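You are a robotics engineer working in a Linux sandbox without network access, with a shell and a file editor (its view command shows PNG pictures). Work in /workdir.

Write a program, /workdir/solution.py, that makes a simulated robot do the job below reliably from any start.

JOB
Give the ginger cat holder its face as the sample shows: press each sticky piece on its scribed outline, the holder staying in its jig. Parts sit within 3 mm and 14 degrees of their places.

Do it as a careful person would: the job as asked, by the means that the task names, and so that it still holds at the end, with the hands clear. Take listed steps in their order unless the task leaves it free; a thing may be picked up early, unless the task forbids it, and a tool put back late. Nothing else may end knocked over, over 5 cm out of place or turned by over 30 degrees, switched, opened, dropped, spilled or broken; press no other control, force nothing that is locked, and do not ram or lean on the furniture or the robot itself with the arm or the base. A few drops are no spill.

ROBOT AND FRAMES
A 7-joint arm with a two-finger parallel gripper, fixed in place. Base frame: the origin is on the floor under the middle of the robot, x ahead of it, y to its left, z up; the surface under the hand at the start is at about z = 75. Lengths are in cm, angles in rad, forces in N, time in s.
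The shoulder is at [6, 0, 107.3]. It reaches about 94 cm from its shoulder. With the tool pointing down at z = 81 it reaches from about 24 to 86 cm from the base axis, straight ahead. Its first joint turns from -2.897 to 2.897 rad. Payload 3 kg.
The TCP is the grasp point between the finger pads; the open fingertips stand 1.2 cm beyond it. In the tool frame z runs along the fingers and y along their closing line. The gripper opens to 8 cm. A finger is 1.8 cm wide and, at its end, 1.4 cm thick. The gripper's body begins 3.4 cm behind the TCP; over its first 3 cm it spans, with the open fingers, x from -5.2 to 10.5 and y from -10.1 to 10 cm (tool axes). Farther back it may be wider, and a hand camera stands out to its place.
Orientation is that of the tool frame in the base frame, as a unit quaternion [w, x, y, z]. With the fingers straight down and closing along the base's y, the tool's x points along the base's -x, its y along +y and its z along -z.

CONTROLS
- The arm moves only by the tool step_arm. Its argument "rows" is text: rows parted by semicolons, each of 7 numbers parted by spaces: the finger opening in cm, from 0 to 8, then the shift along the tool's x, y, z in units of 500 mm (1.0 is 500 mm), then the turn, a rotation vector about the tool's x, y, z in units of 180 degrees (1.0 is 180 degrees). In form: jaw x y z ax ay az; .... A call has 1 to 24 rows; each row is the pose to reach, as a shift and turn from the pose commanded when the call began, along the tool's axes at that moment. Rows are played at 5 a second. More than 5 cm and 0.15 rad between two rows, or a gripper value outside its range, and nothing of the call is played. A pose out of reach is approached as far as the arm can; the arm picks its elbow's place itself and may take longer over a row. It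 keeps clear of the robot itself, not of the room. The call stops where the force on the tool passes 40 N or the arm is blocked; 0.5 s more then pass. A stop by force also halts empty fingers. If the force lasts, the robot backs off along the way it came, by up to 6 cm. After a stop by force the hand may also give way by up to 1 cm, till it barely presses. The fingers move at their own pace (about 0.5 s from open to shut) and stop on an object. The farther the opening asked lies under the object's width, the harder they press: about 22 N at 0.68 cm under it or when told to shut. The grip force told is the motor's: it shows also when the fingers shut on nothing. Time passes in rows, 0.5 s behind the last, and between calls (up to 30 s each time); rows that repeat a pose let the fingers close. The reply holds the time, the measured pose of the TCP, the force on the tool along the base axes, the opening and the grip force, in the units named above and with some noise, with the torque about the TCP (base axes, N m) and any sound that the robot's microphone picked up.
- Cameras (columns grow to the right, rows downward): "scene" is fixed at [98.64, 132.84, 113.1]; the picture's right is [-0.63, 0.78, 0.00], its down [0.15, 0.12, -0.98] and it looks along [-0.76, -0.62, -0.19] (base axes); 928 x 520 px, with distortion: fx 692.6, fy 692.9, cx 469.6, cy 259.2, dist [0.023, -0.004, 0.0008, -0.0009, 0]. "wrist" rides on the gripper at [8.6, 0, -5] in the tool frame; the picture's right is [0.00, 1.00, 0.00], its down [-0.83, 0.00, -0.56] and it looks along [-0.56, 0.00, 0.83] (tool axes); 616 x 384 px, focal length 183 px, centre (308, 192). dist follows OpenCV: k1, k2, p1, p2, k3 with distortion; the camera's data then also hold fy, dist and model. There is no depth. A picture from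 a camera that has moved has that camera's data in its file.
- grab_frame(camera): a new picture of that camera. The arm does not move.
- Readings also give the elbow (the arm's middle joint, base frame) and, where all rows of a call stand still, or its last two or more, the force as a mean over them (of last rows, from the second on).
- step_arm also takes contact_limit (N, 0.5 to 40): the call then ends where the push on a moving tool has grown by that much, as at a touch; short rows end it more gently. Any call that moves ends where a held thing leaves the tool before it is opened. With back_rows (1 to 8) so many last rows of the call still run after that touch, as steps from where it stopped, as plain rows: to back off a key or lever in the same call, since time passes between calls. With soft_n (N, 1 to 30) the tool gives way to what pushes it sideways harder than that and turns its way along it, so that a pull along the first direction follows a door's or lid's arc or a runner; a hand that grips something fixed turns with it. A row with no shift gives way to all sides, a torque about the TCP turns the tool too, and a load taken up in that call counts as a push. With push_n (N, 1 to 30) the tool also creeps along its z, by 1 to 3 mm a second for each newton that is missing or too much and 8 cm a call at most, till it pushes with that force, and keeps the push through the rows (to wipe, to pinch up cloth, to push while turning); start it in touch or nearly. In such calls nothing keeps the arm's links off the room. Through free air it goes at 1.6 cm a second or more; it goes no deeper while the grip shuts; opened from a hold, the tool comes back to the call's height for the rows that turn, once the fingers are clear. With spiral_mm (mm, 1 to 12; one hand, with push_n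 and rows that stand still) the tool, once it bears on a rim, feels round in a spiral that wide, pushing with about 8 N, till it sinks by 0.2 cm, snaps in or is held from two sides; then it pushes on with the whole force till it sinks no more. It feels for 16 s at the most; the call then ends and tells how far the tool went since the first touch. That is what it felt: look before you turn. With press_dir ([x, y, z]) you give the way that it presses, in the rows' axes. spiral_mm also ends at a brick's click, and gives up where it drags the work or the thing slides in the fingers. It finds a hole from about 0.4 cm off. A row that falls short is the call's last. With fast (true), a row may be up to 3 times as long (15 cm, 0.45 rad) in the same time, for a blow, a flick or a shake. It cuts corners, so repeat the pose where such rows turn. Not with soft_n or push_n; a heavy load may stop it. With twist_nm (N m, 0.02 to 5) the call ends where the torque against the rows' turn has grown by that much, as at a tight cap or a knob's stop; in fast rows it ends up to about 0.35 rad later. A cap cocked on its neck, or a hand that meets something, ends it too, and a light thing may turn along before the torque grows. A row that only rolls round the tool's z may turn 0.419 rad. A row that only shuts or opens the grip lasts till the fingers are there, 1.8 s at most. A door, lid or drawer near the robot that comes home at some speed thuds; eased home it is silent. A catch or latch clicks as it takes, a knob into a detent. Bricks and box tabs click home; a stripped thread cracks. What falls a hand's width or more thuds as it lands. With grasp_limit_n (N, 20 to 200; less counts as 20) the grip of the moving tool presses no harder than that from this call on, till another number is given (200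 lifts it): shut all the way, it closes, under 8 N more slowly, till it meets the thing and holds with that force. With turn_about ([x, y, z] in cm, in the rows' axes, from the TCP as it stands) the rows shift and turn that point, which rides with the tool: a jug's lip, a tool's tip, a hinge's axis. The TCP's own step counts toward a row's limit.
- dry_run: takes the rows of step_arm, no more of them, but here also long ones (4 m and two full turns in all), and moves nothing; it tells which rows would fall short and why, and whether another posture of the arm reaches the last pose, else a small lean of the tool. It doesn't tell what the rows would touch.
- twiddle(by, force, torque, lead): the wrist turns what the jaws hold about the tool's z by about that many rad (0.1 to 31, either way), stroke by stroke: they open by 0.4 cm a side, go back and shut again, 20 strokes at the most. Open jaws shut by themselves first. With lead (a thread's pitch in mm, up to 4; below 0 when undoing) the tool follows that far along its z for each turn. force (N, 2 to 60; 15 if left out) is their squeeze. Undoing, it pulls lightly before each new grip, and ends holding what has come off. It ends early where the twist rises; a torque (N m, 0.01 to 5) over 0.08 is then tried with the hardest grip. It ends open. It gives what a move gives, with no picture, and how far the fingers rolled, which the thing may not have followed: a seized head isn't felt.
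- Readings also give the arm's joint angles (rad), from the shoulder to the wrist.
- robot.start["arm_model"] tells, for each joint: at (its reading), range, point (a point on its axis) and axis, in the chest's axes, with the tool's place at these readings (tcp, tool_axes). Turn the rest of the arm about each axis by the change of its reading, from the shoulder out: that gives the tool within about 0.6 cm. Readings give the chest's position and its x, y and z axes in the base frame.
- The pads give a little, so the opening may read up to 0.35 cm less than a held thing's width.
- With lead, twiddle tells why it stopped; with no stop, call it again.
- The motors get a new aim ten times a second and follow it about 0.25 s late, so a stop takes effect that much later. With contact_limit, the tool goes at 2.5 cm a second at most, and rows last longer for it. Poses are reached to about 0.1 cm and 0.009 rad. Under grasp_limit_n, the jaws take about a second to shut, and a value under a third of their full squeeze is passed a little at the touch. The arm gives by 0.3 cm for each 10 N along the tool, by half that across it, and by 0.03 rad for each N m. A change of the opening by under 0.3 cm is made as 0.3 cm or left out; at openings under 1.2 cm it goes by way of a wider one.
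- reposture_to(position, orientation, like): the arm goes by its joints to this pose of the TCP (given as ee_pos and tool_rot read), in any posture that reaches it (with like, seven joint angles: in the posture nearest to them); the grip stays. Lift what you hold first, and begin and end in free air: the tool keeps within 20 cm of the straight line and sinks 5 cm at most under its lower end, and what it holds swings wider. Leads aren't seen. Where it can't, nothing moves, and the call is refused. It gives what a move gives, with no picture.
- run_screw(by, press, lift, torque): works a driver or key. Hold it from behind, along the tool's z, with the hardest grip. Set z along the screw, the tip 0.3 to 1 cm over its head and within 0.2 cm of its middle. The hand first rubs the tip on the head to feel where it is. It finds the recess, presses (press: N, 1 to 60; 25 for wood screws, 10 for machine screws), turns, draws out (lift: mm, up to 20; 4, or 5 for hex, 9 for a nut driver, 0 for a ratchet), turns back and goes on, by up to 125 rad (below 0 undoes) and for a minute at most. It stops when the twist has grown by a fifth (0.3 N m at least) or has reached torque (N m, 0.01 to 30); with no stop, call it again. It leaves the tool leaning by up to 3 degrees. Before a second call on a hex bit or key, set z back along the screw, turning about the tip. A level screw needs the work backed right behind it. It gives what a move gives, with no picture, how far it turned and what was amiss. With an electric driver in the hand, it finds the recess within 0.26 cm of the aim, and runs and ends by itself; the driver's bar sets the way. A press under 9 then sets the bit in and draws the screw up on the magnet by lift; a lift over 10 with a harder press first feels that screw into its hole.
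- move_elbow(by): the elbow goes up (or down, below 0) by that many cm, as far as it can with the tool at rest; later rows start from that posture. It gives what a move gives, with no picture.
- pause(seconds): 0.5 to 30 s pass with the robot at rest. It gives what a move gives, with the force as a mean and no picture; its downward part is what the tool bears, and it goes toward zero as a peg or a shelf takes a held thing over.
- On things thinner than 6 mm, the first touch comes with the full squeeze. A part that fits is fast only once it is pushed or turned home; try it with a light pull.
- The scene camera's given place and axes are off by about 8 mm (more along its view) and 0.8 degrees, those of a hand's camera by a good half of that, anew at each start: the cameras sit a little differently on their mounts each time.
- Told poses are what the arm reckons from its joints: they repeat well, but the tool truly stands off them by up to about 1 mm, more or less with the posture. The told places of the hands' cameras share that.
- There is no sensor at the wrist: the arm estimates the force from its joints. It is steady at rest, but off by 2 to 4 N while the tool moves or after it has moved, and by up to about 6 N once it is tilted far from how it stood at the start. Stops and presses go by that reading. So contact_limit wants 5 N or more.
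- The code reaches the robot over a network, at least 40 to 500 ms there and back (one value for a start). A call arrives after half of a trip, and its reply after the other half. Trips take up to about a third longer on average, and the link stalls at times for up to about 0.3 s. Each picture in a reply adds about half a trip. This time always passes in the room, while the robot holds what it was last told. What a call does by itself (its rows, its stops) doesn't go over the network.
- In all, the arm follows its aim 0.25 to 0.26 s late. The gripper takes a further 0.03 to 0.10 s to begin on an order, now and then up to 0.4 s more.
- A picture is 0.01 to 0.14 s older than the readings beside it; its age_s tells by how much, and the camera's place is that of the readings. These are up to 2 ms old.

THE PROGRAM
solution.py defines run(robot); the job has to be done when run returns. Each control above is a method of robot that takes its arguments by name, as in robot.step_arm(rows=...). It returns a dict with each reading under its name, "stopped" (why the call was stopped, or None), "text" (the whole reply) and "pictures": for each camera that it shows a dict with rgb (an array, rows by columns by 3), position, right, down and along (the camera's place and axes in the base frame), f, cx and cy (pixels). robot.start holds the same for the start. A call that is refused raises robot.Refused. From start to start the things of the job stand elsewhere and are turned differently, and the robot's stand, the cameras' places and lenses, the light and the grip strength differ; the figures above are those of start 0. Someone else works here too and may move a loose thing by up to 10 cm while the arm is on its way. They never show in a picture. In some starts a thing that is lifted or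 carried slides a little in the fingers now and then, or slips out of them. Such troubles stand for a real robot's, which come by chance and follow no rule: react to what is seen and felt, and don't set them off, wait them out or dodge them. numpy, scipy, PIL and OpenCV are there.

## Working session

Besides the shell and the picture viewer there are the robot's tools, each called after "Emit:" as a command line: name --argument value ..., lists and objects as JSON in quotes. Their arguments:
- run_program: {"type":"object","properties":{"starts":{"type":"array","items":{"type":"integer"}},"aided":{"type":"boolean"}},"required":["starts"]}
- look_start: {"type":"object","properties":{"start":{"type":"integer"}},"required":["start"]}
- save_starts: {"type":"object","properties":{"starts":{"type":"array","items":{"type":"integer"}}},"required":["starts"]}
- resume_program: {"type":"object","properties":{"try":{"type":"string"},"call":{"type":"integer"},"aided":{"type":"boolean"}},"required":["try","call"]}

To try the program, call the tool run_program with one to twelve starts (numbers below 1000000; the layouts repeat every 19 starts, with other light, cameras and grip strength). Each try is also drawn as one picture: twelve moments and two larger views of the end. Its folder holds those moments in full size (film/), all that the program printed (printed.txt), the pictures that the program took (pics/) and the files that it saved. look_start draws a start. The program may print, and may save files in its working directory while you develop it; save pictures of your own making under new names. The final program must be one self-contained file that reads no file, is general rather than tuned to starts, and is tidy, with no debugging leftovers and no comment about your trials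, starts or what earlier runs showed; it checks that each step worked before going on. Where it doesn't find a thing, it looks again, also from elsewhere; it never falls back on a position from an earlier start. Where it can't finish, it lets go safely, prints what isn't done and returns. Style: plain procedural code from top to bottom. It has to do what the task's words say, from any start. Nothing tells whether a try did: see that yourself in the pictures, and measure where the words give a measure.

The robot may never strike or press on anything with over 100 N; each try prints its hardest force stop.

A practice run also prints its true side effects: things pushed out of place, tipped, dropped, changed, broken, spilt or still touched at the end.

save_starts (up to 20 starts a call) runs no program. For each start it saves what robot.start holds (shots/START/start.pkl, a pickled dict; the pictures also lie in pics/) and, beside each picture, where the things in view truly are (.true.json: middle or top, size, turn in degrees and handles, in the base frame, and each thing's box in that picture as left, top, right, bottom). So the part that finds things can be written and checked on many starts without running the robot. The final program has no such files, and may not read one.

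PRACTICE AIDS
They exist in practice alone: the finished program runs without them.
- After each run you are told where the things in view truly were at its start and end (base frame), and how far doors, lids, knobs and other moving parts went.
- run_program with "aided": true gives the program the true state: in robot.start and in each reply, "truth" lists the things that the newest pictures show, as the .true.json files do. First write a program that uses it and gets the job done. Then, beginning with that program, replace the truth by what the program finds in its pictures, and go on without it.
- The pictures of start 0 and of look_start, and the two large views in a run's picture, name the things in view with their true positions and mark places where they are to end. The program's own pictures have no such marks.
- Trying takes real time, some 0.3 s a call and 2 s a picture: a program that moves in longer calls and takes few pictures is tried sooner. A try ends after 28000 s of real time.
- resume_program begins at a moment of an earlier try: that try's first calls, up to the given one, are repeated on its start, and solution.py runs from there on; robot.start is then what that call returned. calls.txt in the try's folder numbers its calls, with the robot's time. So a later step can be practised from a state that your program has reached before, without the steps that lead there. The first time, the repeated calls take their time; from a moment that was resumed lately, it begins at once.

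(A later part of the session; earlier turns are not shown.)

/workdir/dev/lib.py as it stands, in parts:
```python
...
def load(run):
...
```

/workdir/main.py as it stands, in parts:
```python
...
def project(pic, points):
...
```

```bash
cd /workdir && sed -n 760,1100p main.py
```

```text
            return pic
        relocate_holder(robot, state)
    raise Trouble('the holder was lost from view')


def relocate_holder(robot, state):
    for view in ((0, -6, 22, -90 * DEG), (6, 0, 22, 0)):
        score, pose = match_silhouette(look_from(robot, state, *view), state['holder'], state['top'], 20)
        if score > .5:
            state['holder'] = pose
            return
    find_holder(robot, state)


def search_pieces(robot, state, x, y, half=19):
    """Adds the pieces round a place in the holder's frame to the lists of loose ones."""
    pics = [look_from(robot, state, max(x, 3) + dx, y - 2, 17, -90 * DEG, -15 * DEG) for dx in (-3, 3)]
    for kind, loose in state['loose'].items():
        found = pieces_in(state, pics, kind, from_holder(state, (x, y)), half)
        loose += [pose for pose in sorted(found, key=lambda pose: not on_post(state, pose)) if not is_among(pose, loose)]


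def search_stray(robot, state, kind, near):
    """Looks for a piece round the place where it was last known to be, and lists it as the next one to take."""
    known = list(state['loose'][kind])
    search_pieces(robot, state, *to_holder(state, near), 9)
    new = sorted(state['loose'][kind][len(known):], key=lambda pose: np.linalg.norm(pose[:2] - near[:2]))
    state['loose'][kind] = new[:1] + known + new[1:]


def look_at_piece(robot, state, slot, pose):
    """A picture from close above a loose piece, with the hand turned ready to take it."""
    above = hand_with(at_height(pose[:2], state['top'] + 9.5), CAMERA - [1.5, 0, 0], pose[3] + slot.grip.twist)
    while hits_easel(state, above):
        above[2] += 1
    travel(robot, state, within_reach(above), 1.8, jaw=across(slot.kind, 0)[0] + 1)
    return look(robot, state)


def measure_piece(robot, state, slot, pose):
    """The exact pose of a piece that was seen from afar; None if it is not there."""
    liked = {'whisker': easy_yaw(pose), 'eye': state['rest yaw']}.get(slot.kind, state['holder'][2])
    pose = turned_towards(pose, state['holder'][2] + slot.turn if over_jig(state, pose) else liked, KINDS[slot.kind].period)
    pose[2] = state['top'] + POST_RISE if on_post(state, pose) else state['top'] if over_holder(state, pose) else pose[2]
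    for view in FACE_VIEWS if over_jig(state, pose) else [None]:
        pic = view_face(robot, state, view) if view else look_at_piece(robot, state, slot, pose)
        piece = piece_near(pic, slot.kind, pose, 1 if view else 1.5)
        if piece is not None and has_colour(state, pic, slot.kind, piece):
            return piece
    return None


def next_piece(robot, state, slot):
    """The pose of a loose piece for this slot, measured just now; None if the search finds none."""
    for place in (None, *SEARCH_PLACES):
        if place:
            search_pieces(robot, state, *place)
        while state['loose'][slot.kind]:
            rough = state['loose'][slot.kind].pop(0)
            if sum(is_among(rough, [at]) for at, _ in state['failed']) > 3:
                continue
            piece = measure_piece(robot, state, slot, rough)
            if piece is not None and not is_mounted(state, slot.kind, piece):
                if slot.kind in ('ear', 'nose') and on_post(state, piece):
                    state['rest yaw'] = piece[3]
                return piece
    return None


def put_back(robot, state, height=CARRY):
    """Lets go of what is held, where it was taken."""
    if move(robot, state, *route(state, state['taken at'] + .5 * UP, height), step=2.5):
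        move(robot, state, state['taken at'], step=.15, contact_limit=5)
    set_jaw(robot, state, state['gap'] + .4)
    move(robot, state, raised(state['hand'], state['top'] + 3), step=.6)


def comes_free(robot, state):
    """Twists a piece loose from the holder and lifts it a little; False if the holder is seen to come along."""
    in_view = track_holder(state, look(robot, state))
    hand, before = state['hand'], state['holder']
    twist = np.array([0, 0, 0, 5 * DEG, 0])
    move(robot, state, hand + twist + .03 * UP, hand - twist + .1 * UP, hand + twist + .25 * UP, hand + .7 * UP, step=.2)
    if not in_view or track_holder(state, look(robot, state)) and error(state['holder'] - before) < 1.2:
        return True
    state['holder'] = before
    return False


def pick(robot, state, kind, piece, grip):
    """Grips a piece; unless it is on a post, the fingertips feel for the ground. Gives the grip made, or None."""
    width, opening = across(kind, grip.twist)[0], opening_for(state, kind, piece, grip)
    posted, known = on_post(state, piece), over_holder(state, piece)
    goal = grip_pose(kind, piece, grip._replace(sink=KINDS[kind].sink + .06 * (grip.lean > 0) if posted else 0))
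    ready = goal + (max(piece[2], state['top']) + 1 - piece[2]) * UP
    travel(robot, state, ready, 2.5, jaw=opening, step=2.5)
    if posted:
        arrived = settle(robot, state, goal, .35)
    else:
        arrived = (settle(robot, state, goal + (.45 if known else .8) * UP, .35)
                   and not move(robot, state, goal - UP, step=.08, contact_limit=5)
                   and state['hand'][2] - goal[2] < (.16 if known else .3))
    if arrived:
        edge = state['hand'][:3] + state['axes'] @ EDGE
        made = grip._replace(ahead=((edge[:2] - piece[:2]) @ rot2(goal[3]))[0],
                             sink=piece[2] - edge[2] if posted or known else 0)
        state['taken at'] = state['hand']
        set_jaw(robot, state, max(width - KINDS[kind].squeeze, 0))
        if holding(state) and abs(state['gap'] - width + .05) < .17:
            if not known or comes_free(robot, state):
                return made
            put_back(robot, state, 0)
            return None
        set_jaw(robot, state, opening)
    move(robot, state, raised(state['hand'], ready[2] + .5), step=1)
    return None


def carry(robot, state, goal):
    """Carries the held piece low to a hand pose; tells whether it is still held."""
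    start = state['hand']
    near = np.linalg.norm((goal - start)[:2]) < 1 and abs(wrap(goal[3] - start[3])) < .5
    up, *way = route(state, goal, .6 if near else CARRY)
    if move(robot, state, up, step=1, rest=0) and way:
        move(robot, state, *way, step=2.5)
    back = (start - state['hand'])[:2]
    state['let go at'] = state['hand'][:2] + back * min(1, 3 / (np.linalg.norm(back) + .01))
    if holding(state) and state['stopped']:
        raise Trouble('the arm was stopped on its way')
    return holding(state)


def lay(robot, state, slot, grip, flip, post):
    """Lets the held piece go just over its outline or a post; tells whether it got that far."""
    def goal():
        target = place_of(state, slot) if post is None else post
        return grip_pose(slot.kind, target + [0, 0, 0, flip], grip._replace(sink=min(grip.sink, 0) - .06))

    if not carry(robot, state, goal() + .55 * UP):
        return False
    if post is None and not track_holder(state, look(robot, state)):
        view_face(robot, state)
        if not carry(robot, state, goal() + .55 * UP):
            return False
    if np.linalg.norm((goal() - state['hand'])[:2]) > .2:
        move(robot, state, goal() + .5 * UP, step=.5)
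    settle(robot, state, goal(), .15)
    state['let go at'] = state['hand'][:2]
    set_jaw(robot, state, across(slot.kind, grip.twist)[0] + KINDS[slot.kind].slack)
    move(robot, state, state['hand'] + .4 * UP, state['hand'] + 1.6 * UP, step=.4)
    return True


def pieces_on_face(robot, state, slots):
    """The poses of the pieces on or close by some slots. What does not show is looked for from a second place."""
    found = {}
    for view in FACE_VIEWS:
        missing = [slot for slot in slots if slot not in found]
        if missing:
            pic = view_face(robot, state, view)
            poses = [piece_near(pic, slot.kind, place_of(state, slot), .9) for slot in missing]
            found.update((slot, pose) for slot, pose in zip(missing, poses) if pose is not None)
    return found


def piece_as_laid(robot, state, slot):
    """The pose of the piece on or close by a slot, or None. If in doubt, it is looked at from above."""
    pic = look(robot, state)
    piece = piece_near(pic, slot.kind, place_of(state, slot), .9) if track_holder(state, pic) else None
    if piece is not None and error(offset_from(state, slot, piece)) < (.4 if slot.grip.lean else .55):
        return piece
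    return pieces_on_face(robot, state, [slot]).get(slot)


def press(robot, state, slot, piece):
    """Presses a piece on with the shut fingertips; tells whether the force was reached."""
    yaw, lean = state['holder'][2] + slot.turn + slot.grip.twist, slot.grip.lean
    spot = at_height(piece[:2] + rot2(yaw) @ slot.spot, state['top'] + THICK)
    touch = hand_with(spot, EDGE if lean else EDGE * [0, 0, 1], yaw, lean)
    if np.linalg.norm((touch - state['hand'])[:3]) > 3 or abs(wrap(yaw - state['hand'][3])) > .5:
        travel(robot, state, touch + 1.3 * UP, 2.5)
    move(robot, state, raised(touch, state['hand'][2]), touch + .5 * UP, jaw=0, step=.6, rest=2)
    idle = state['force']
    move(robot, state, touch + .1 * UP, step=.2, rest=0)
    push = give(touch, PRESS_FORCE)
    move(robot, state, touch, touch - push, step=.15, rest=7)
    force = (state['force'] - idle)[2]
    move(robot, state, state['hand'] + push, state['hand'] + push + 2.1 * UP, step=.5)
    return force > .6 * PRESS_FORCE


def transfer(robot, state, slot, piece):
    """Takes a piece to its outline and gives its pose there. Otherwise it ends in the list of loose ones."""
    close = is_among(piece, [place_of(state, slot)])
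    plan = plan_transfer(state, slot, piece)
    if plan is None and close:
        return piece
    wanted, flip, post = plan or (slot.grip, 0, None)
    grip = pick(robot, state, slot.kind, piece, wanted) if plan else None
    if grip is None:
        state['failed'].append((piece, grip_pose(slot.kind, piece, wanted)))
        if close:
            return pieces_on_face(robot, state, [slot]).get(slot)
        search_stray(robot, state, slot.kind, piece)
        return None
    if on_post(state, piece):
        state['posts'][slot.kind].append(piece)
    laid = lay(robot, state, slot, grip, flip, post)
    if laid and post is not None:
        state['posts'][slot.kind] = [other for other in state['posts'][slot.kind] if other is not post]
        state['loose'][slot.kind].insert(0, post)
        return None
    piece = piece_as_laid(robot, state, slot) if laid else None
    if piece is None:
        search_stray(robot, state, slot.kind, state['let go at'])
    return piece


def mount_piece(robot, state, slot, piece, limit):
    """Brings a piece onto a slot, sets it right until its error is under a limit, and presses it."""
    for _ in range(4):
        if piece is None:
            piece = next_piece(robot, state, slot)
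        if piece is None:
            return False
        if error(offset_from(state, slot, piece)) > limit:
            piece = transfer(robot, state, slot, piece)
        if piece is not None and error(offset_from(state, slot, piece)) <= limit:
            return press(robot, state, slot, piece)
    return False


def make_face(robot, state):
    """Mounts piece after piece and checks the face each time. What is off or has shifted gets another turn."""
    turns, found = dict.fromkeys(FACE, 0), {}
    while to_do := [slot for slot in FACE if slot not in state['pressed'] and turns[slot] < len(LIMITS)]:
        current = to_do[0]
        limit = LIMITS[turns[current]]
        turns[current] += 1
        state['lying'].pop(current, None)
        pressed = mount_piece(robot, state, current, found.get(current), limit - .1)
        found = pieces_on_face(robot, state, [slot for slot in FACE if turns[slot]])
        state['lying'] = {slot: offset_from(state, slot, piece) for slot, piece in found.items()}
        if pressed and current in state['lying'] and error(state['lying'][current]) < limit:
            state['pressed'][current] = state['lying'][current]
        state['pressed'] = {slot: offset for slot, offset in state['pressed'].items() if slot in state['lying']
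                            and error(state['lying'][slot] - offset) < .35 and error(state['lying'][slot]) < .97}


def run(robot):
    state = {'jaw': 8.0, 'top': TABLE + JIG_HEIGHT, 'mount': np.zeros(6), 'offsets': [], 'failed': [],
             'loose': {kind: [] for kind in KINDS}, 'posts': {kind: [] for kind in KINDS}, 'lying': {}, 'pressed': {}}
    note(state, robot.start)
    try:
        learn_holder(robot, state)
        state['rest yaw'] = state['holder'][2]
        make_face(robot, state)
    except (Trouble, robot.Refused) as trouble:
        print('Stopped:', trouble)
    if holding(state) and 'taken at' in state:
        put_back(robot, state)
    move(robot, state, raised(state['hand'], state['top'] + 18), step=2)
    missing = [slot.name for slot in FACE if slot not in state['pressed']]
    print('Not done: ' + ', '.join(missing) if missing else 'All nine pieces are pressed on their outlines.')
```

```bash
cd /workdir && cat dev/mast3.py; echo ------; cat dev/fk.py; echo ------; cat dev/mast.py; echo -----; cat dev/mast2.py; echo -----; cat dev/exp11.py; echo ----; cat dev/wrap.py
```

```text
from mast import *
import main as M
from scipy.optimize import least_squares
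A=pickle.load(open('runs/026_start111/log.pkl','rb'))['start']['arm_model']
HAND=np.vstack([M.BODY,[(13,0,-6),(13,3,-8),(13,-3,-8),(0,5,1),(0,-5,1)]])
def ik(h,like):
    R0=M.hand_axes(*h[3:])
    def f(q):
        Q,T=fk(A,q); return np.r_[Q[7]-h[:3],30*(T.T-R0).ravel(),.05*(q-like)]
    return least_squares(f,np.array(like,float)).x
def clear(q):
    Q,T=fk(A,q); hand=Q[7]+HAND@T
    fore=np.linspace(Q[3],Q[4],10); wr=np.linspace(Q[4],Q[6],5)
    dm=lambda P:np.linalg.norm(P[:,:2]-m,axis=1).min()
    up=np.linspace(Q[1]-[0,0,20],Q[1],5); up=np.vstack([up,np.linspace(Q[1],Q[2],8)])
    return dist(Q[3],Q[4]),dm(wr),dm(hand),np.linalg.norm(hand[:,None]-up,axis=2).min(),Q
def show(q0,q1):
    a=fk(A,q0)[0][7]; b=fk(A,q1)[0][7]; out=[]
    for t in np.linspace(0,1,7):
        d,w,h,s,Q=clear(q0+t*(q1-q0)); u=(b-a)/np.linalg.norm(b-a); off=np.linalg.norm(np.cross(Q[7]-a,u))
        out.append('%.0f/%.0f/%.0f/%.0f/%.0f'%(d,w,h,s,off))
    print(q1,'tcp',b.round(0),'elb',Q[3].round(0),'\n     ',' '.join(out))
if __name__=='__main__':
    q=np.array(A['at']); D=M.DEG
    for h,like in [((-34,18,120,215*D,0),(1.6,-.7,.9,2.2,.6,1.4,1.5)),((-6,2,130,300*D,0),(2.6,-1.1,.2,2.3,.2,1.9,0)),((10,12,130,250*D,0),(1.2,-1.1,0,2.3,0,1.9,0)),((2,57,100,274*D,0),(1.64,0,0,2.25,0,.9,0))]:
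        q1=ik(np.array(h),np.array(like)); show(q,q1); q=q1
------
import pickle,numpy as np
from scipy.spatial.transform import Rotation as R
np.set_printoptions(precision=2,suppress=True,linewidth=200,floatmode='fixed',sign=' ')
def fk(A,q):
    pts=[np.array(p,float) for p in A['point']]+[np.array(A['tcp'],float)]; ax=[np.array(a,float) for a in A['axis']]; T=np.array(A['tool_axes'],float)
    for i in range(7):
        r=R.from_rotvec(ax[i]/np.linalg.norm(ax[i])*(q[i]-A['at'][i])); c=pts[i].copy()
        for j in range(i+1,8): pts[j]=c+r.apply(pts[j]-c)
        for j in range(i+1,7): ax[j]=r.apply(ax[j])
        T=r.apply(T)
    return np.array(pts)+[0,0,107.3],T
if __name__=='__main__':
    S=pickle.load(open('runs/026_start111/log.pkl','rb'))['start']; A=S['arm_model']
    p=S['pictures']['scene']
    for uv in ((368,285),(400,287),(143,290),(190,312),(240,297)):
        d=np.array(p['along'])+np.array(p['right'])*(uv[0]-p['cx'])/p['f']+np.array(p['down'])*(uv[1]-p['cy'])/p['f']
        print(uv,np.array(p['position'])+d*(74-p['position'][2])/d[2])
    q0=np.array(A['at']); q1=np.array([1.64,.1,0,2.1,0,.9,0])
    for t in np.linspace(0,1,6):
        P,T=fk(A,q0+t*(q1-q0)); print(t.round(1),'elbow',P[3],'wrist',P[4],'tcp',P[7])
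    for q in ([-0.073,-1.337,1.339,2.084,1.251,1.658,-0.386],[0.096,-1.539,1.225,2.29,1.316,1.808,-0.211],[0.661,-1.454,1.21,2.529,1.215,1.674,0.82]):
        P,T=fk(A,np.array(q)); print('elbow',P[3],'wrist',P[4],'tcp',P[7])
------
import pickle,numpy as np,glob,sys
sys.path.insert(0,'/workdir/dev'); sys.path.insert(0,'/workdir'); from fk import *
m=np.array([-16.5,17.6])
def dist(a,b):
    t=np.clip((m-a[:2])@(b-a)[:2]/np.sum((b-a)[:2]**2),0,1); c=a+t*(b-a); v=(b-a)[:2]; w=m-a[:2]
    return np.linalg.norm(c[:2]-m)*np.sign(v[0]*w[1]-v[1]*w[0])
if __name__=='__main__':
  import main as M, json
  bad=0
  for r in sorted(glob.glob('shots/2??/start.pkl')):
    S=pickle.load(open(r,'rb')); A=S['arm_model']
    Q,T=fk(A,np.array(A['at'])); d=dist(Q[3],Q[4])
    if d<11 or abs(A['at'][2])>.9: print(r.split('/')[1],'tcp',Q[7].round(0),np.array(A['at']),'%.1f'%d)
    t=json.load(open(r.replace('start.pkl','pics/000_scene.true.json')))
    t=[x for x in (t if isinstance(t,list) else t['things']) if 'ginger' in x['name']]
    sp=M.ginger_spots(S['pictures']['scene'],76.2)
    if not t or not sp or np.linalg.norm(sp[0]-t[0]['centre'][:2])>8: print('  SPOT',r,sp,t and t[0]['centre'])
-----
from mast import *
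for r in sorted(glob.glob('runs/%s*/log.pkl'%sys.argv[1])):
    D=pickle.load(open(r,'rb')); A=D['start']['arm_model']; out=[]
    for e in D['log'][:int(sys.argv[2])]:
        if 'joint angles' in e['reply'] and e['name']!='grab_frame':
            Q,T=fk(A,np.array(e['reply']['joint angles'])); out.append('%s %.1f/%.0f%s'%(e['name'][:4],dist(Q[3],Q[4]),Q[3][2],'!' if 'out of reach' in e['reply']['text'] else ''))
            q=e['reply']['joint angles']
    print(r.split('/')[1],' '.join(out),np.array(q))
-----

def _experiment(robot):
    state = {'jaw': 8.0, 'top': 76.2}
    note(state, robot.start)
    state.update(lying={}, pressed={})
    scene = robot.grab_frame(camera='scene')['pictures']['scene']
    spot = ginger_spots(scene, 76.2)[0]; xy = spot - rot2(bearing(spot)) @ [8, 0]
    goal = np.array([*xy, 100.2, bearing(spot) + np.pi, 0])
    x, y, z, w = Rotation.from_matrix(hand_axes(*goal[3:])).as_quat().tolist()
    for k in range(6):
        try:
            note(state, robot.reposture_to(position=goal[:3].tolist(), orientation=[w, x, y, z], like=[float(bearing(goal)), *ELBOW_UP]))
            print('free after', k); break
        except robot.Refused as e:
            note(state, robot.move_elbow(by=15))
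            move(robot, state, path_through([state['hand'], goal], 3.5)[:2][-1])
----


# ---- development wrapper
import pickle as _pickle, time as _time
_T0 = _time.time(); _CAP = 4800
np.set_printoptions(precision=2, suppress=True, linewidth=200)
_LOG = []; _S = {}; _T = []
class _Robot:
    def __init__(s, r): s.r = r; s.start = r.start; s.Refused = r.Refused; s.n = 0
    def __getattr__(s, name):
        def call(**k):
            s.n += 1
            if s.n > 700: raise RuntimeError('too many calls')
            if _time.time() - _T0 > _CAP: raise RuntimeError('real time cap')
            t0 = _time.time(); rep = getattr(s.r, name)(**k); wall = _time.time() - t0
            st = _S.get('st', {})
            _LOG.append(dict(n=s.n, wall=wall, name=name, args=k, reply=rep, st={a: (b.copy() if hasattr(b, 'copy') else b) for a, b in st.items() if a in ('hand', 'axes', 'holder', 'mount', 'top', 'gap', 'jaw')}))
            if 'clock' in rep: _S['t'] = rep['clock']
            _S['n'] = s.n
            if rep.get('stopped') and 'as much as was asked' not in rep['stopped']: print('STOP', s.n, rep['stopped'][:60]); _T.append('STOP %d %s' % (s.n, rep['stopped'][:90]))
            if 'sound' in rep.get('text', '').lower(): print('   SOUND', s.n, [l for l in rep['text'].split('\n') if 'sound' in l.lower()])
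            return rep
        return call
def _rel(st, p):
    return None if p is None else np.r_[to_holder(st, p), p[2], wrap(p[3] - st['holder'][2]) / DEG]
def _trace(name, show):
    f = globals()[name]
    def g(*a, **k):
        r = f(*a, **k)
        t = show(r, *a)
        if t: _T.append('%3d %5.1f %s %s' % (_S.get('n', 0), _S.get('t', 0), name, t))
        return r
    globals()[name] = g
_note = note
def note(st, rep):
    _S['st'] = st; _note(st, rep)
def _miss(st, sl, p):
    if p is None: return 'None'
    e = p - place_of(st, sl)
    return '%s %.0f H%s' % (e[:2] @ rot2(st['holder'][2]), wrap(e[3]) / DEG, st['holder'] * [1, 1, 57.3])
_trace('calibrate', lambda r, st, p: '%s m%s H%s top %.2f dev %.2f' % (r, st['mount'] * [1, 1, 1, 57, 57, 57], st['holder'] * [1, 1, 57.3], st['top'], abs(st['outlines'] - [(f.x, f.y) for f in FACE]).max() if r else 0))
_trace('search_pieces', lambda r, ro, st, x, y, *h: '(%.0f %.0f) ' % (x, y) + ' '.join('%s:%s' % (k, ' '.join(str(_rel(st, p).round(1)[:3]) for p in v)) for k, v in st['loose'].items()))
_trace('measure_piece', lambda r, ro, st, sl, p: '%s %s' % (sl.name, _rel(st, r)))
_trace('pick', lambda r, ro, st, *a: '%s gap %.2f' % (r and np.array(r) * [57.3, 57.3, 1, 1], st['gap']))
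_trace('plan_transfer', lambda r, st, sl, p: '' if r and r[2] is None and r[0][1:] == sl.grip[1:] and on_post(st, p) else str(r and (np.array(r[0]) * [57.3, 57.3, 1, 1], r[1], r[2] is not None)))
_trace('comes_free', lambda r, *a: '' if r else 'STUCK')
_trace('put_back', lambda r, *a: 'PUT BACK')
_trace('lay', lambda r, *a: '' if r else 'LOST')
_trace('mount_piece', lambda r, ro, st, sl, p, lim: '%s %s lim %.2f' % (sl.name, r, lim))
_trace('next_piece', lambda r, ro, st, sl: ' '.join('%d:%.2f' % (FACE.index(k), error(v)) for k, v in st['lying'].items()))
_trace('piece_as_laid', lambda r, ro, st, sl: _miss(st, sl, r))
_trace('press', lambda r, ro, st, *a: '%s %s' % (np.array(_LOG[-2]['reply'].get('mean force', [0, 0, 0])) - _LOG[-4]['reply'].get('mean force', [0, 0, 0]), '' if r else 'WEAK'))
_trace('track_holder', lambda r, *a: '' if r else 'FAILED')
_run = run
def run(robot):
    try: (_experiment if '_experiment' in globals() else _run)(_Robot(robot))
    except RuntimeError as e: print('DEV', e)
    finally:
        st = _S['st']
        open('trace.txt', 'w').write('\n'.join(_T) + '\n')
        print('wall %.0f' % (_time.time() - _T0), {k: sum((' %s ' % k) in t for t in _T) for k in ('search_pieces', 'measure_piece', 'pick', 'lay', 'press', 'track_holder')})
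        print('errors', ' '.join('%.2f' % error(v) for v in st['lying'].values()))
        _pickle.dump(dict(log=_LOG, start=robot.start, st=dict(st, **{a: {k.name: v for k, v in st[a].items()} for a in ('lying', 'pressed')})), open('log.pkl', 'wb'))
```

```bash
cd /workdir && timeout 300 python dev/mast3.py; ls runs | tail -30
```

```text
[ 1.53 -0.71  0.88  2.11  0.53  1.54  1.64] tcp [-34.00  18.00 120.00] elb [ -1.00 -16.00 135.00] 
      -1/10/8/35/0 -3/9/7/35/1 -5/9/6/36/2 -7/9/7/36/2 -9/10/8/37/2 -11/12/10/37/1 -13/14/11/37/0
[ 2.33 -1.27  0.15  2.31  0.16  2.09  0.36] tcp [ -6.00   2.00 130.00] elb [ 24.00 -21.00 124.00] 
      -13/14/11/37/0 -14/14/9/34/2 -15/13/7/32/3 -18/12/6/30/4 -21/13/7/28/3 -24/16/10/26/2 -27/19/14/23/0
[ 1.21 -1.21  0.01  2.32  0.01  2.04 -0.00] tcp [  10.00   12.00  130.00] elb [ -4.00 -25.00 126.00] 
      -27/19/14/23/0 26/17/12/24/2 25/17/10/24/3 25/18/8/24/4 25/20/10/25/3 26/24/13/25/2 27/27/17/25/0
[ 1.64  0.15  0.00  2.07 -0.00  0.92  0.00] tcp [   2.00   57.00  100.00] elb [   5.00   13.00  137.00] 
      27/27/17/25/0 26/26/18/27/5 26/27/22/30/9 25/29/25/33/10 24/32/27/36/9 22/34/29/40/6 21/36/31/44/0
024_start100
024_start101
024_start102
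024_start103
024_start104
024_start105
024_start106
024_start107
024_start108
024_start109
024_start110
024_start111
025_start100
025_start111
025_start112
025_start113
025_start114
025_start115
025_start116
025_start117
025_start118
025_start119
025_start120
025_start121
026_start111
028_start101
032_start111
032_start225
032_start246
032_start249
```

```bash
cd /workdir && ls shots/208 shots/208/pics; python - <<'E'
import pickle,numpy as np
np.set_printoptions(precision=2,suppress=True,linewidth=200)
import glob
for r in sorted(glob.glob('shots/2??/start.pkl')):
    S=pickle.load(open(r,'rb'))
    print(r.split('/')[1],np.array(S['ee_pos']),np.array(S['joint angles']),np.array(S['elbow']))
S=pickle.load(open('shots/208/start.pkl','rb'));print(S['arm_model'])
E
```

```text
shots/208:
pics
start.pkl

shots/208/pics:
000_scene.json
000_scene.png
000_scene.true.json
000_wrist.json
000_wrist.png
000_wrist.true.json
200 [ 13.18  53.61 101.91] [1.43 0.04 0.01 2.16 0.   0.94 1.44] [  7.31   9.32 138.61]
201 [-12.93  46.64 107.49] [ 1.27 -0.17  0.66  2.21  0.12  1.07  1.87] [  1.51   2.62 139.5 ]
202 [ 22.07  40.82 108.39] [ 1.18 -0.34  0.02  2.4   0.01  1.08  1.19] [  4.92  -2.49 139.79]
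203 [ 44.51 -26.25 102.2 ] [ 0.35 -0.3  -0.92  2.4  -0.29  0.95 -0.38] [  3.9   -7.7  139.01]
204 [  1.87  51.66 100.3 ] [ 1.62 -0.    0.03  2.26  0.    0.89  1.65] [  5.4    8.1  138.89]
205 [ -2.87  48.41 106.81] [ 0.76 -0.28  0.94  2.25  0.26  1.07  1.56] [ -1.39   2.1  139.01]
206 [ 11.03  49.63 105.73] [ 1.28 -0.13  0.19  2.25  0.03  1.02  1.45] [  5.69   4.18 139.69]
207 [29.15 42.33 99.52] [ 1.07 -0.09  0.01  2.39  0.    0.84  1.07] [  8.52   4.6  139.49]
208 [-17.65  36.84 108.75] [ 1.06 -0.63  0.95  2.37  0.54  1.23  1.7 ] [ -7.12  -9.49 135.69]
209 [ 32.35  36.15 109.93] [ 0.95 -0.32 -0.01  2.34 -0.    1.12  0.94] [  4.81  -1.89 139.89]
210 [  8.11  49.16 101.86] [ 1.23 -0.11  0.29  2.33  0.04  0.91  1.5 ] [  5.31   5.09 139.6 ]
211 [-17.53  45.22  99.67] [ 1.74 -0.02  0.31  2.3   0.01  0.86  2.04] [  2.3    6.68 139.1 ]
212 [ 36.5   31.94 105.78] [ 0.81 -0.3   0.    2.44  0.    1.01  0.81] [  4.87  -1.09 139.9 ]
213 [-16.67  37.54 107.15] [ 0.93 -0.71  1.04  2.38  0.63  1.24  1.61] [-10.1   -9.61 134.  ]
214 [ -6.4   46.55 102.99] [ 0.78 -0.28  1.02  2.34  0.29  0.97  1.61] [ -2.18   1.8  138.89]
215 [ 39.1   40.06 103.34] [ 0.87 -0.04  0.01  2.22  0.    0.96  0.88] [ 10.39   5.39 139.2 ]
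216 [ 41.09  -7.78 101.14] [-0.2  -0.51 -0.02  2.74 -0.01  0.91 -0.21] [ -2.01   1.48 138.91]
217 [-9.35 42.24 99.14] [ 1.38 -0.21  0.54  2.5   0.15  0.83  1.81] [  1.88   1.   139.69]
218 [ 41.89   0.96 103.48] [ 0.02 -0.55  0.01  2.71  0.01  0.98  0.02] [ -3.4   -0.09 138.6 ]
219 [ 40.84  38.01 103.58] [ 0.82 -0.06  0.01  2.23  0.    0.96  0.83] [ 10.39   4.8  139.3 ]
220 [  3.6   43.61 104.46] [ 1.04 -0.36  0.56  2.46  0.22  0.99  1.45] [ -0.1   -1.7  139.29]
221 [37.93 41.18 99.85] [0.91 0.01 0.   2.26 0.   0.87 0.91] [ 11.2    6.7  138.81]
222 [ 35.92 -29.82 105.53] [ 0.13 -0.55 -0.85  2.48 -0.45  1.1  -0.42] [ -5.02  -7.7  137.1 ]
223 [ 46.19  21.29 104.02] [ 0.47 -0.24  0.01  2.42  0.    0.96  0.48] [  6.4    0.29 139.98]
224 [ -5.07  40.77 102.24] [ 1.29 -0.37  0.53  2.54  0.23  0.93  1.66] [  0.71  -3.3  139.4 ]
225 [-20.89  35.36 101.17] [ 0.96 -0.65  1.19  2.45  0.69  1.08  1.7 ] [ -9.9  -9.3 134.2]
226 [42.08 24.18 99.42] [ 0.58 -0.23  0.01  2.54  0.01  0.83  0.59] [  6.51   0.51 140.03]
227 [ -7.36  48.35 106.29] [ 0.7  -0.28  1.09  2.23  0.29  1.06  1.62] [ -2.6    2.28 138.69]
228 [  3.52  53.6  100.82] [1.61 0.04 0.01 2.19 0.   0.91 1.62] [  5.61   9.39 138.61]
229 [ 41.82  24.66 104.06] [ 0.57 -0.3   0.03  2.48  0.01  0.96  0.59] [  4.59  -0.7  139.92]
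230 [-13.61  46.57 107.54] [ 1.44 -0.15  0.52  2.2   0.08  1.07  1.91] [  2.32   3.   139.6 ]
231 [ -9.    48.78 102.89] [ 0.9  -0.11  0.95  2.26  0.11  0.95  1.79] [  1.6   5.3 139.2]
232 [ 17.82  42.38 101.81] [ 1.29 -0.26  0.01  2.5   0.    0.9   1.3 ] [  6.02  -0.01 140.  ]
233 [-14.56  44.45 107.68] [ 1.73 -0.18  0.26  2.25  0.05  1.06  1.96] [  3.5    1.78 139.81]
234 [ 40.49  26.68 109.26] [ 0.64 -0.35  0.02  2.39  0.01  1.11  0.65] [  3.3   -1.82 139.8 ]
235 [ 48.91   1.24 109.86] [ 0.02 -0.38  0.01  2.4   0.    1.12  0.03] [  1.89  -0.01 139.72]
236 [ 18.82  41.58 100.81] [ 1.26 -0.26  0.01  2.53  0.01  0.87  1.27] [  6.     0.01 140.  ]
237 [ 41.25  25.5  104.06] [ 0.6  -0.3   0.03  2.48  0.01  0.96  0.62] [  4.59  -0.69 139.9 ]
238 [ 20.8   49.62 105.21] [ 1.26 -0.07  0.02  2.2   0.    1.01  1.28] [  7.71   5.9  139.4 ]
239 [ 10.15  49.15 109.21] [ 1.24 -0.18  0.23  2.21  0.04  1.1   1.45] [  4.9    2.71 139.78]
240 [ -6.26  37.41 105.33] [ 1.61 -0.47  0.26  2.58  0.14  1.02  1.78] [  4.2   -7.19 139.11]
241 [ 39.26  -4.64 107.09] [-0.1  -0.68 -0.04  2.7  -0.03  1.12 -0.12] [ -7.39   0.99 137.1 ]
242 [ 42.99  30.36 105.07] [ 0.69 -0.18  0.    2.33  0.    0.99  0.69] [  7.79   1.5  139.9 ]
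243 [ 39.25  38.16 106.69] [ 0.84 -0.12  0.02  2.22  0.    1.04  0.85] [  8.9    3.4  139.59]
244 [ 20.45  48.72 109.55] [ 1.26 -0.14  0.02  2.16  0.    1.12  1.28] [  7.     3.81 139.69]
245 [  4.04  54.41 104.27] [1.57 0.02 0.03 2.12 0.   1.   1.61] [  5.69   8.8  138.7 ]
246 [-17.91  36.98 108.55] [ 0.93 -0.73  1.03  2.35  0.64  1.29  1.62] [-10.41 -10.2  133.6 ]
247 [ -3.73  50.24 105.96] [ 0.44 -0.32  1.25  2.2   0.34  1.07  1.51] [ -3.91   3.92 138.2 ]
248 [ 15.19  48.07 100.9 ] [ 1.36 -0.1   0.02  2.35  0.    0.89  1.38] [  6.9    5.11 139.5 ]
249 [-22.16  36.71 108.27] [ 1.01 -0.6   1.07  2.3   0.56  1.22  1.78] [ -7.89  -8.61 135.62]
250 [-16.02  47.67 101.23] [ 1.98  0.    0.03  2.23 -0.    0.92  2.  ] [  2.49   7.5  138.9 ]
251 [  4.47  41.23 102.22] [ 1.15 -0.39  0.46  2.57  0.21  0.93  1.45] [  0.59  -3.1  139.42]
252 [37.97 30.2  99.97] [ 0.74 -0.23  0.02  2.52  0.01  0.84  0.75] [  6.59   0.8  139.89]
253 [ 48.46  23.1  109.59] [ 0.49 -0.21  0.    2.24  0.    1.11  0.5 ] [  7.22   0.71 139.91]
254 [ 45.96  -2.87 100.44] [-0.04 -0.36 -0.03  2.63 -0.01  0.87 -0.06] [  2.69  -0.08 139.8 ]
255 [ 41.3   25.46 102.71] [ 0.62 -0.28  0.    2.5   0.    0.93  0.62] [  5.22  -0.5  139.9 ]
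256 [ 15.74  50.21 109.76] [ 1.37 -0.13  0.01  2.15  0.    1.12  1.38] [  6.79   4.11 139.67]
257 [  6.43  43.77 104.22] [ 1.15 -0.32  0.39  2.47  0.15  0.98  1.45] [  2.    -1.21 139.7 ]
258 [  4.12  47.74 107.41] [ 1.03 -0.25  0.55  2.29  0.15  1.06  1.5 ] [  1.8   1.5 139.7]
259 [ 16.4   50.62 102.74] [ 1.35 -0.04  0.01  2.24  0.    0.95  1.37] [  7.39   6.79 139.19]
260 [ 39.13 -14.12 105.4 ] [-0.38 -0.57 -0.03  2.67 -0.01  1.04 -0.39] [ -3.49   3.52 138.29]
261 [ -2.55  43.53 107.51] [ 1.04 -0.41  0.67  2.39  0.28  1.09  1.54] [ -1.71  -3.   138.88]
262 [ 17.26  51.16 100.9 ] [1.34 0.   0.01 2.24 0.   0.9  1.36] [  7.8    8.09 138.89]
263 [ 14.79  40.68 105.06] [ 1.33 -0.37  0.03  2.52  0.01  0.99  1.35] [  4.89  -3.7  139.71]
264 [ 34.34  44.26 104.97] [ 1.   -0.04  0.    2.18  0.    1.    1.  ] [  9.69   5.79 139.2 ]
265 [-11.58  41.14 103.37] [ 1.74 -0.26  0.22  2.45  0.07  0.94  1.92] [  4.3   -0.71 139.9 ]
266 [ 36.58  42.45 104.01] [ 0.94 -0.04  0.01  2.2   0.    0.98  0.95] [ 10.1    5.7  139.21]
267 [-17.43  37.18 110.03] [ 1.1  -0.6   0.9   2.34  0.48  1.24  1.74] [ -5.89  -9.11 136.33]
268 [ 45.66  27.73 105.9 ] [ 0.61 -0.17 -0.    2.3   0.    1.02  0.61] [  8.19   1.49 139.89]
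269 [ 7.29 40.39 99.35] [ 1.24 -0.34  0.3   2.63  0.14  0.84  1.44] [  2.7  -2.2 139.7]
270 [  1.67  52.97 103.98] [ 1.59 -0.02  0.07  2.17  0.    0.99  1.65] [  5.3    7.76 139.01]
271 [  2.06  46.04 102.11] [ 0.89 -0.27  0.75  2.42  0.23  0.93  1.48] [  0.09   1.6  139.41]
272 [ 36.76  37.18 108.21] [ 0.88 -0.2   0.    2.27  0.    1.08  0.88] [  7.09   1.4  139.89]
273 [ 15.69  40.52 106.3 ] [ 1.31 -0.39  0.02  2.5   0.01  1.03  1.33] [  4.71  -4.11 139.69]
274 [ 27.7   46.39 108.46] [ 1.11 -0.12  0.03  2.17  0.    1.09  1.13] [  7.8    4.11 139.61]
275 [45.63 22.48 99.8 ] [ 0.52 -0.18  0.    2.47  0.    0.84  0.52] [  8.31   1.3  139.89]
276 [-12.99  46.77 102.26] [ 1.44 -0.08  0.51  2.29  0.05  0.93  1.92] [  2.61   5.1  139.39]
277 [ -7.99  42.11 105.55] [ 1.35 -0.34  0.52  2.43  0.19  1.02  1.74] [  1.18  -2.7  139.49]
278 [ 42.89  32.36 108.78] [ 0.72 -0.18  0.01  2.23  0.    1.09  0.72] [  7.78   1.59 139.9 ]
279 [ 42.43 -13.59 109.88] [-0.33 -0.51 -0.02  2.51 -0.01  1.15 -0.35] [ -1.89   2.5  138.91]
{'at': [1.05592, -0.63041, 0.94894, 2.36527, 0.53634, 1.22732, 1.70239], 'range': [[-2.86234, 2.86234], [-1.72788, 1.72788], [-2.86234, 2.86234], [0.10472, 3.03687], [-2.86234, 2.86234], [-0.57596, 3.12414], [-3.64774, 2.07694]], 'point': [[6.0, 0.0, 0.0], [6.0, 0.0, 0.0], [-3.17, -16.21, 25.53], [-7.1, -9.53, 28.36], [-16.42, 28.11, 22.15], [-16.42, 28.11, 22.15], [-17.62, 36.84, 11.46]], 'axis': [[0.0, 0.0, 1.0], [-0.8704, 0.4924, 0.0], [-0.2903, -0.513, 0.8078], [-0.8303, -0.2847, -0.4791], [-0.1263, 0.9334, -0.3358], [-0.9911, -0.1331, 0.0026], [-0.0027, 0.0006, -1.0]], 'slides': [False, False, False, False, False, False, False], 'tcp': [-17.65, 36.85, 1.46], 'tool_axes': [[-1.0, -0.0018, 0.0027], [-0.0018, 1.0, 0.0006], [-0.0027, 0.0006, -1.0]]}
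```

View /workdir/shots/208/pics/000_scene.png

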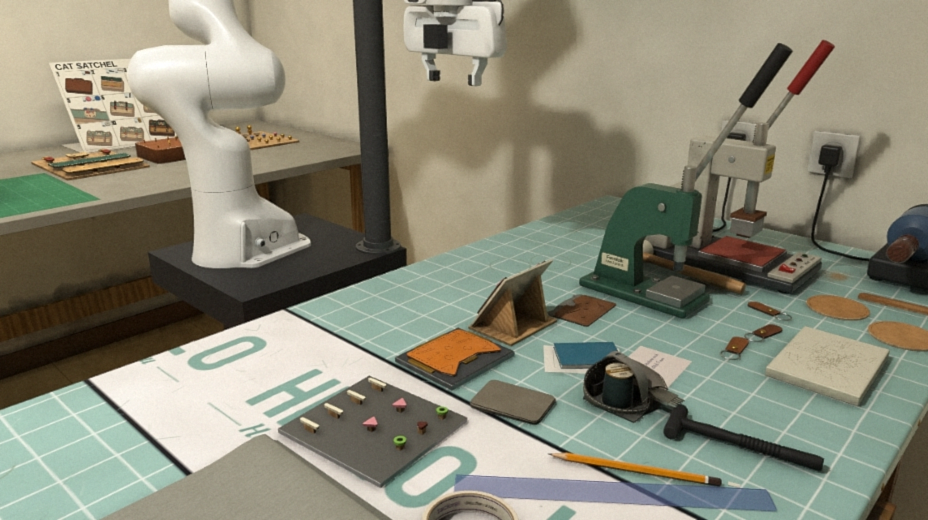

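```bash
cd /workdir && python dev/mast2.py 032 30; for s in 111 225 246 249; do python - <<E
import pickle,numpy as np
np.set_printoptions(precision=2,suppress=True,linewidth=200)
D=pickle.load(open('runs/032_start$s/log.pkl','rb'))
print($s, D['start']['ee_pos'], [t['centre'] for t in D['start'].get('truth',[]) if 'ginger' in t['name']] if isinstance(D['start'].get('truth'),list) else list(D['start'].keys()))
E
done
```

```text
032_start111 move 2.2/138! step -0.1/132 move 0.6/133! step -1.6/125 move -1.6/125! step -3.6/117 move -3.6/117! step -3.5/117 move -3.5/117! step -3.4/117 move -3.4/117! step -3.6/116! [-0.08 -1.35  1.33  2.08  1.26  1.67 -0.39]
032_start225 move 0.4/136! step -0.6/130 move -0.6/130! step -2.1/123 move -2.1/123! step -3.6/115 move -3.6/115! step -3.5/115 move -3.5/115! step -3.6/115! move -3.6/115! step -3.6/115! [-0.08 -1.38  1.34  2.11  1.29  1.67 -0.34]
032_start246 move 2.1/135! step 0.6/129 move 0.6/129! step -2.3/117 move -2.3/117! step -3.2/111 move -3.2/111! step -3.4/109 move -3.4/109! step -3.1/113! move -3.1/112! step -3.1/112! [-0.13 -1.49  1.25  2.19  1.31  1.78 -0.45]
032_start249 move 0.3/136! step -0.7/132 move -0.7/132! step -2.5/125 move -2.5/125! step -4.2/117 move -3.9/118! step -3.8/117 move -3.8/117! step -3.6/117 move -3.6/117! step -3.6/117! [-0.07 -1.33  1.34  2.06  1.24  1.66 -0.31]
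111 [-20.92, 35.31, 106.87] []
225 [-20.89, 35.36, 101.17] []
246 [-17.91, 36.98, 108.55] []
249 [-22.16, 36.71, 108.27] []
```

```bash
cd /workdir && python - <<'E'
import pickle,numpy as np,cv2,sys
sys.path.insert(0,'/workdir')
import main as M
ims=[]
for s in (208,213,225,246,249,267):
    S=pickle.load(open('shots/%d/start.pkl'%s,'rb')); p=S['pictures']['scene']
    im=p['rgb'][...,::-1].copy()
    for x in (-30,-40,-50,-60):
        uv=M.project(p,np.array([[x,y,75.] for y in np.linspace(20,100,9)]))
        cv2.polylines(im,[np.int32(uv)],False,(0,0,255),1); cv2.putText(im,str(x),tuple(np.int32(uv[0])),0,.45,(255,0,0),1)
    ims.append(cv2.resize(im,None,fx=.8,fy=.8))
cv2.imwrite('/tmp/a.png',np.vstack([np.hstack(ims[i:i+2]) for i in (0,2,4)]))
E
```

```text
(no output)
```

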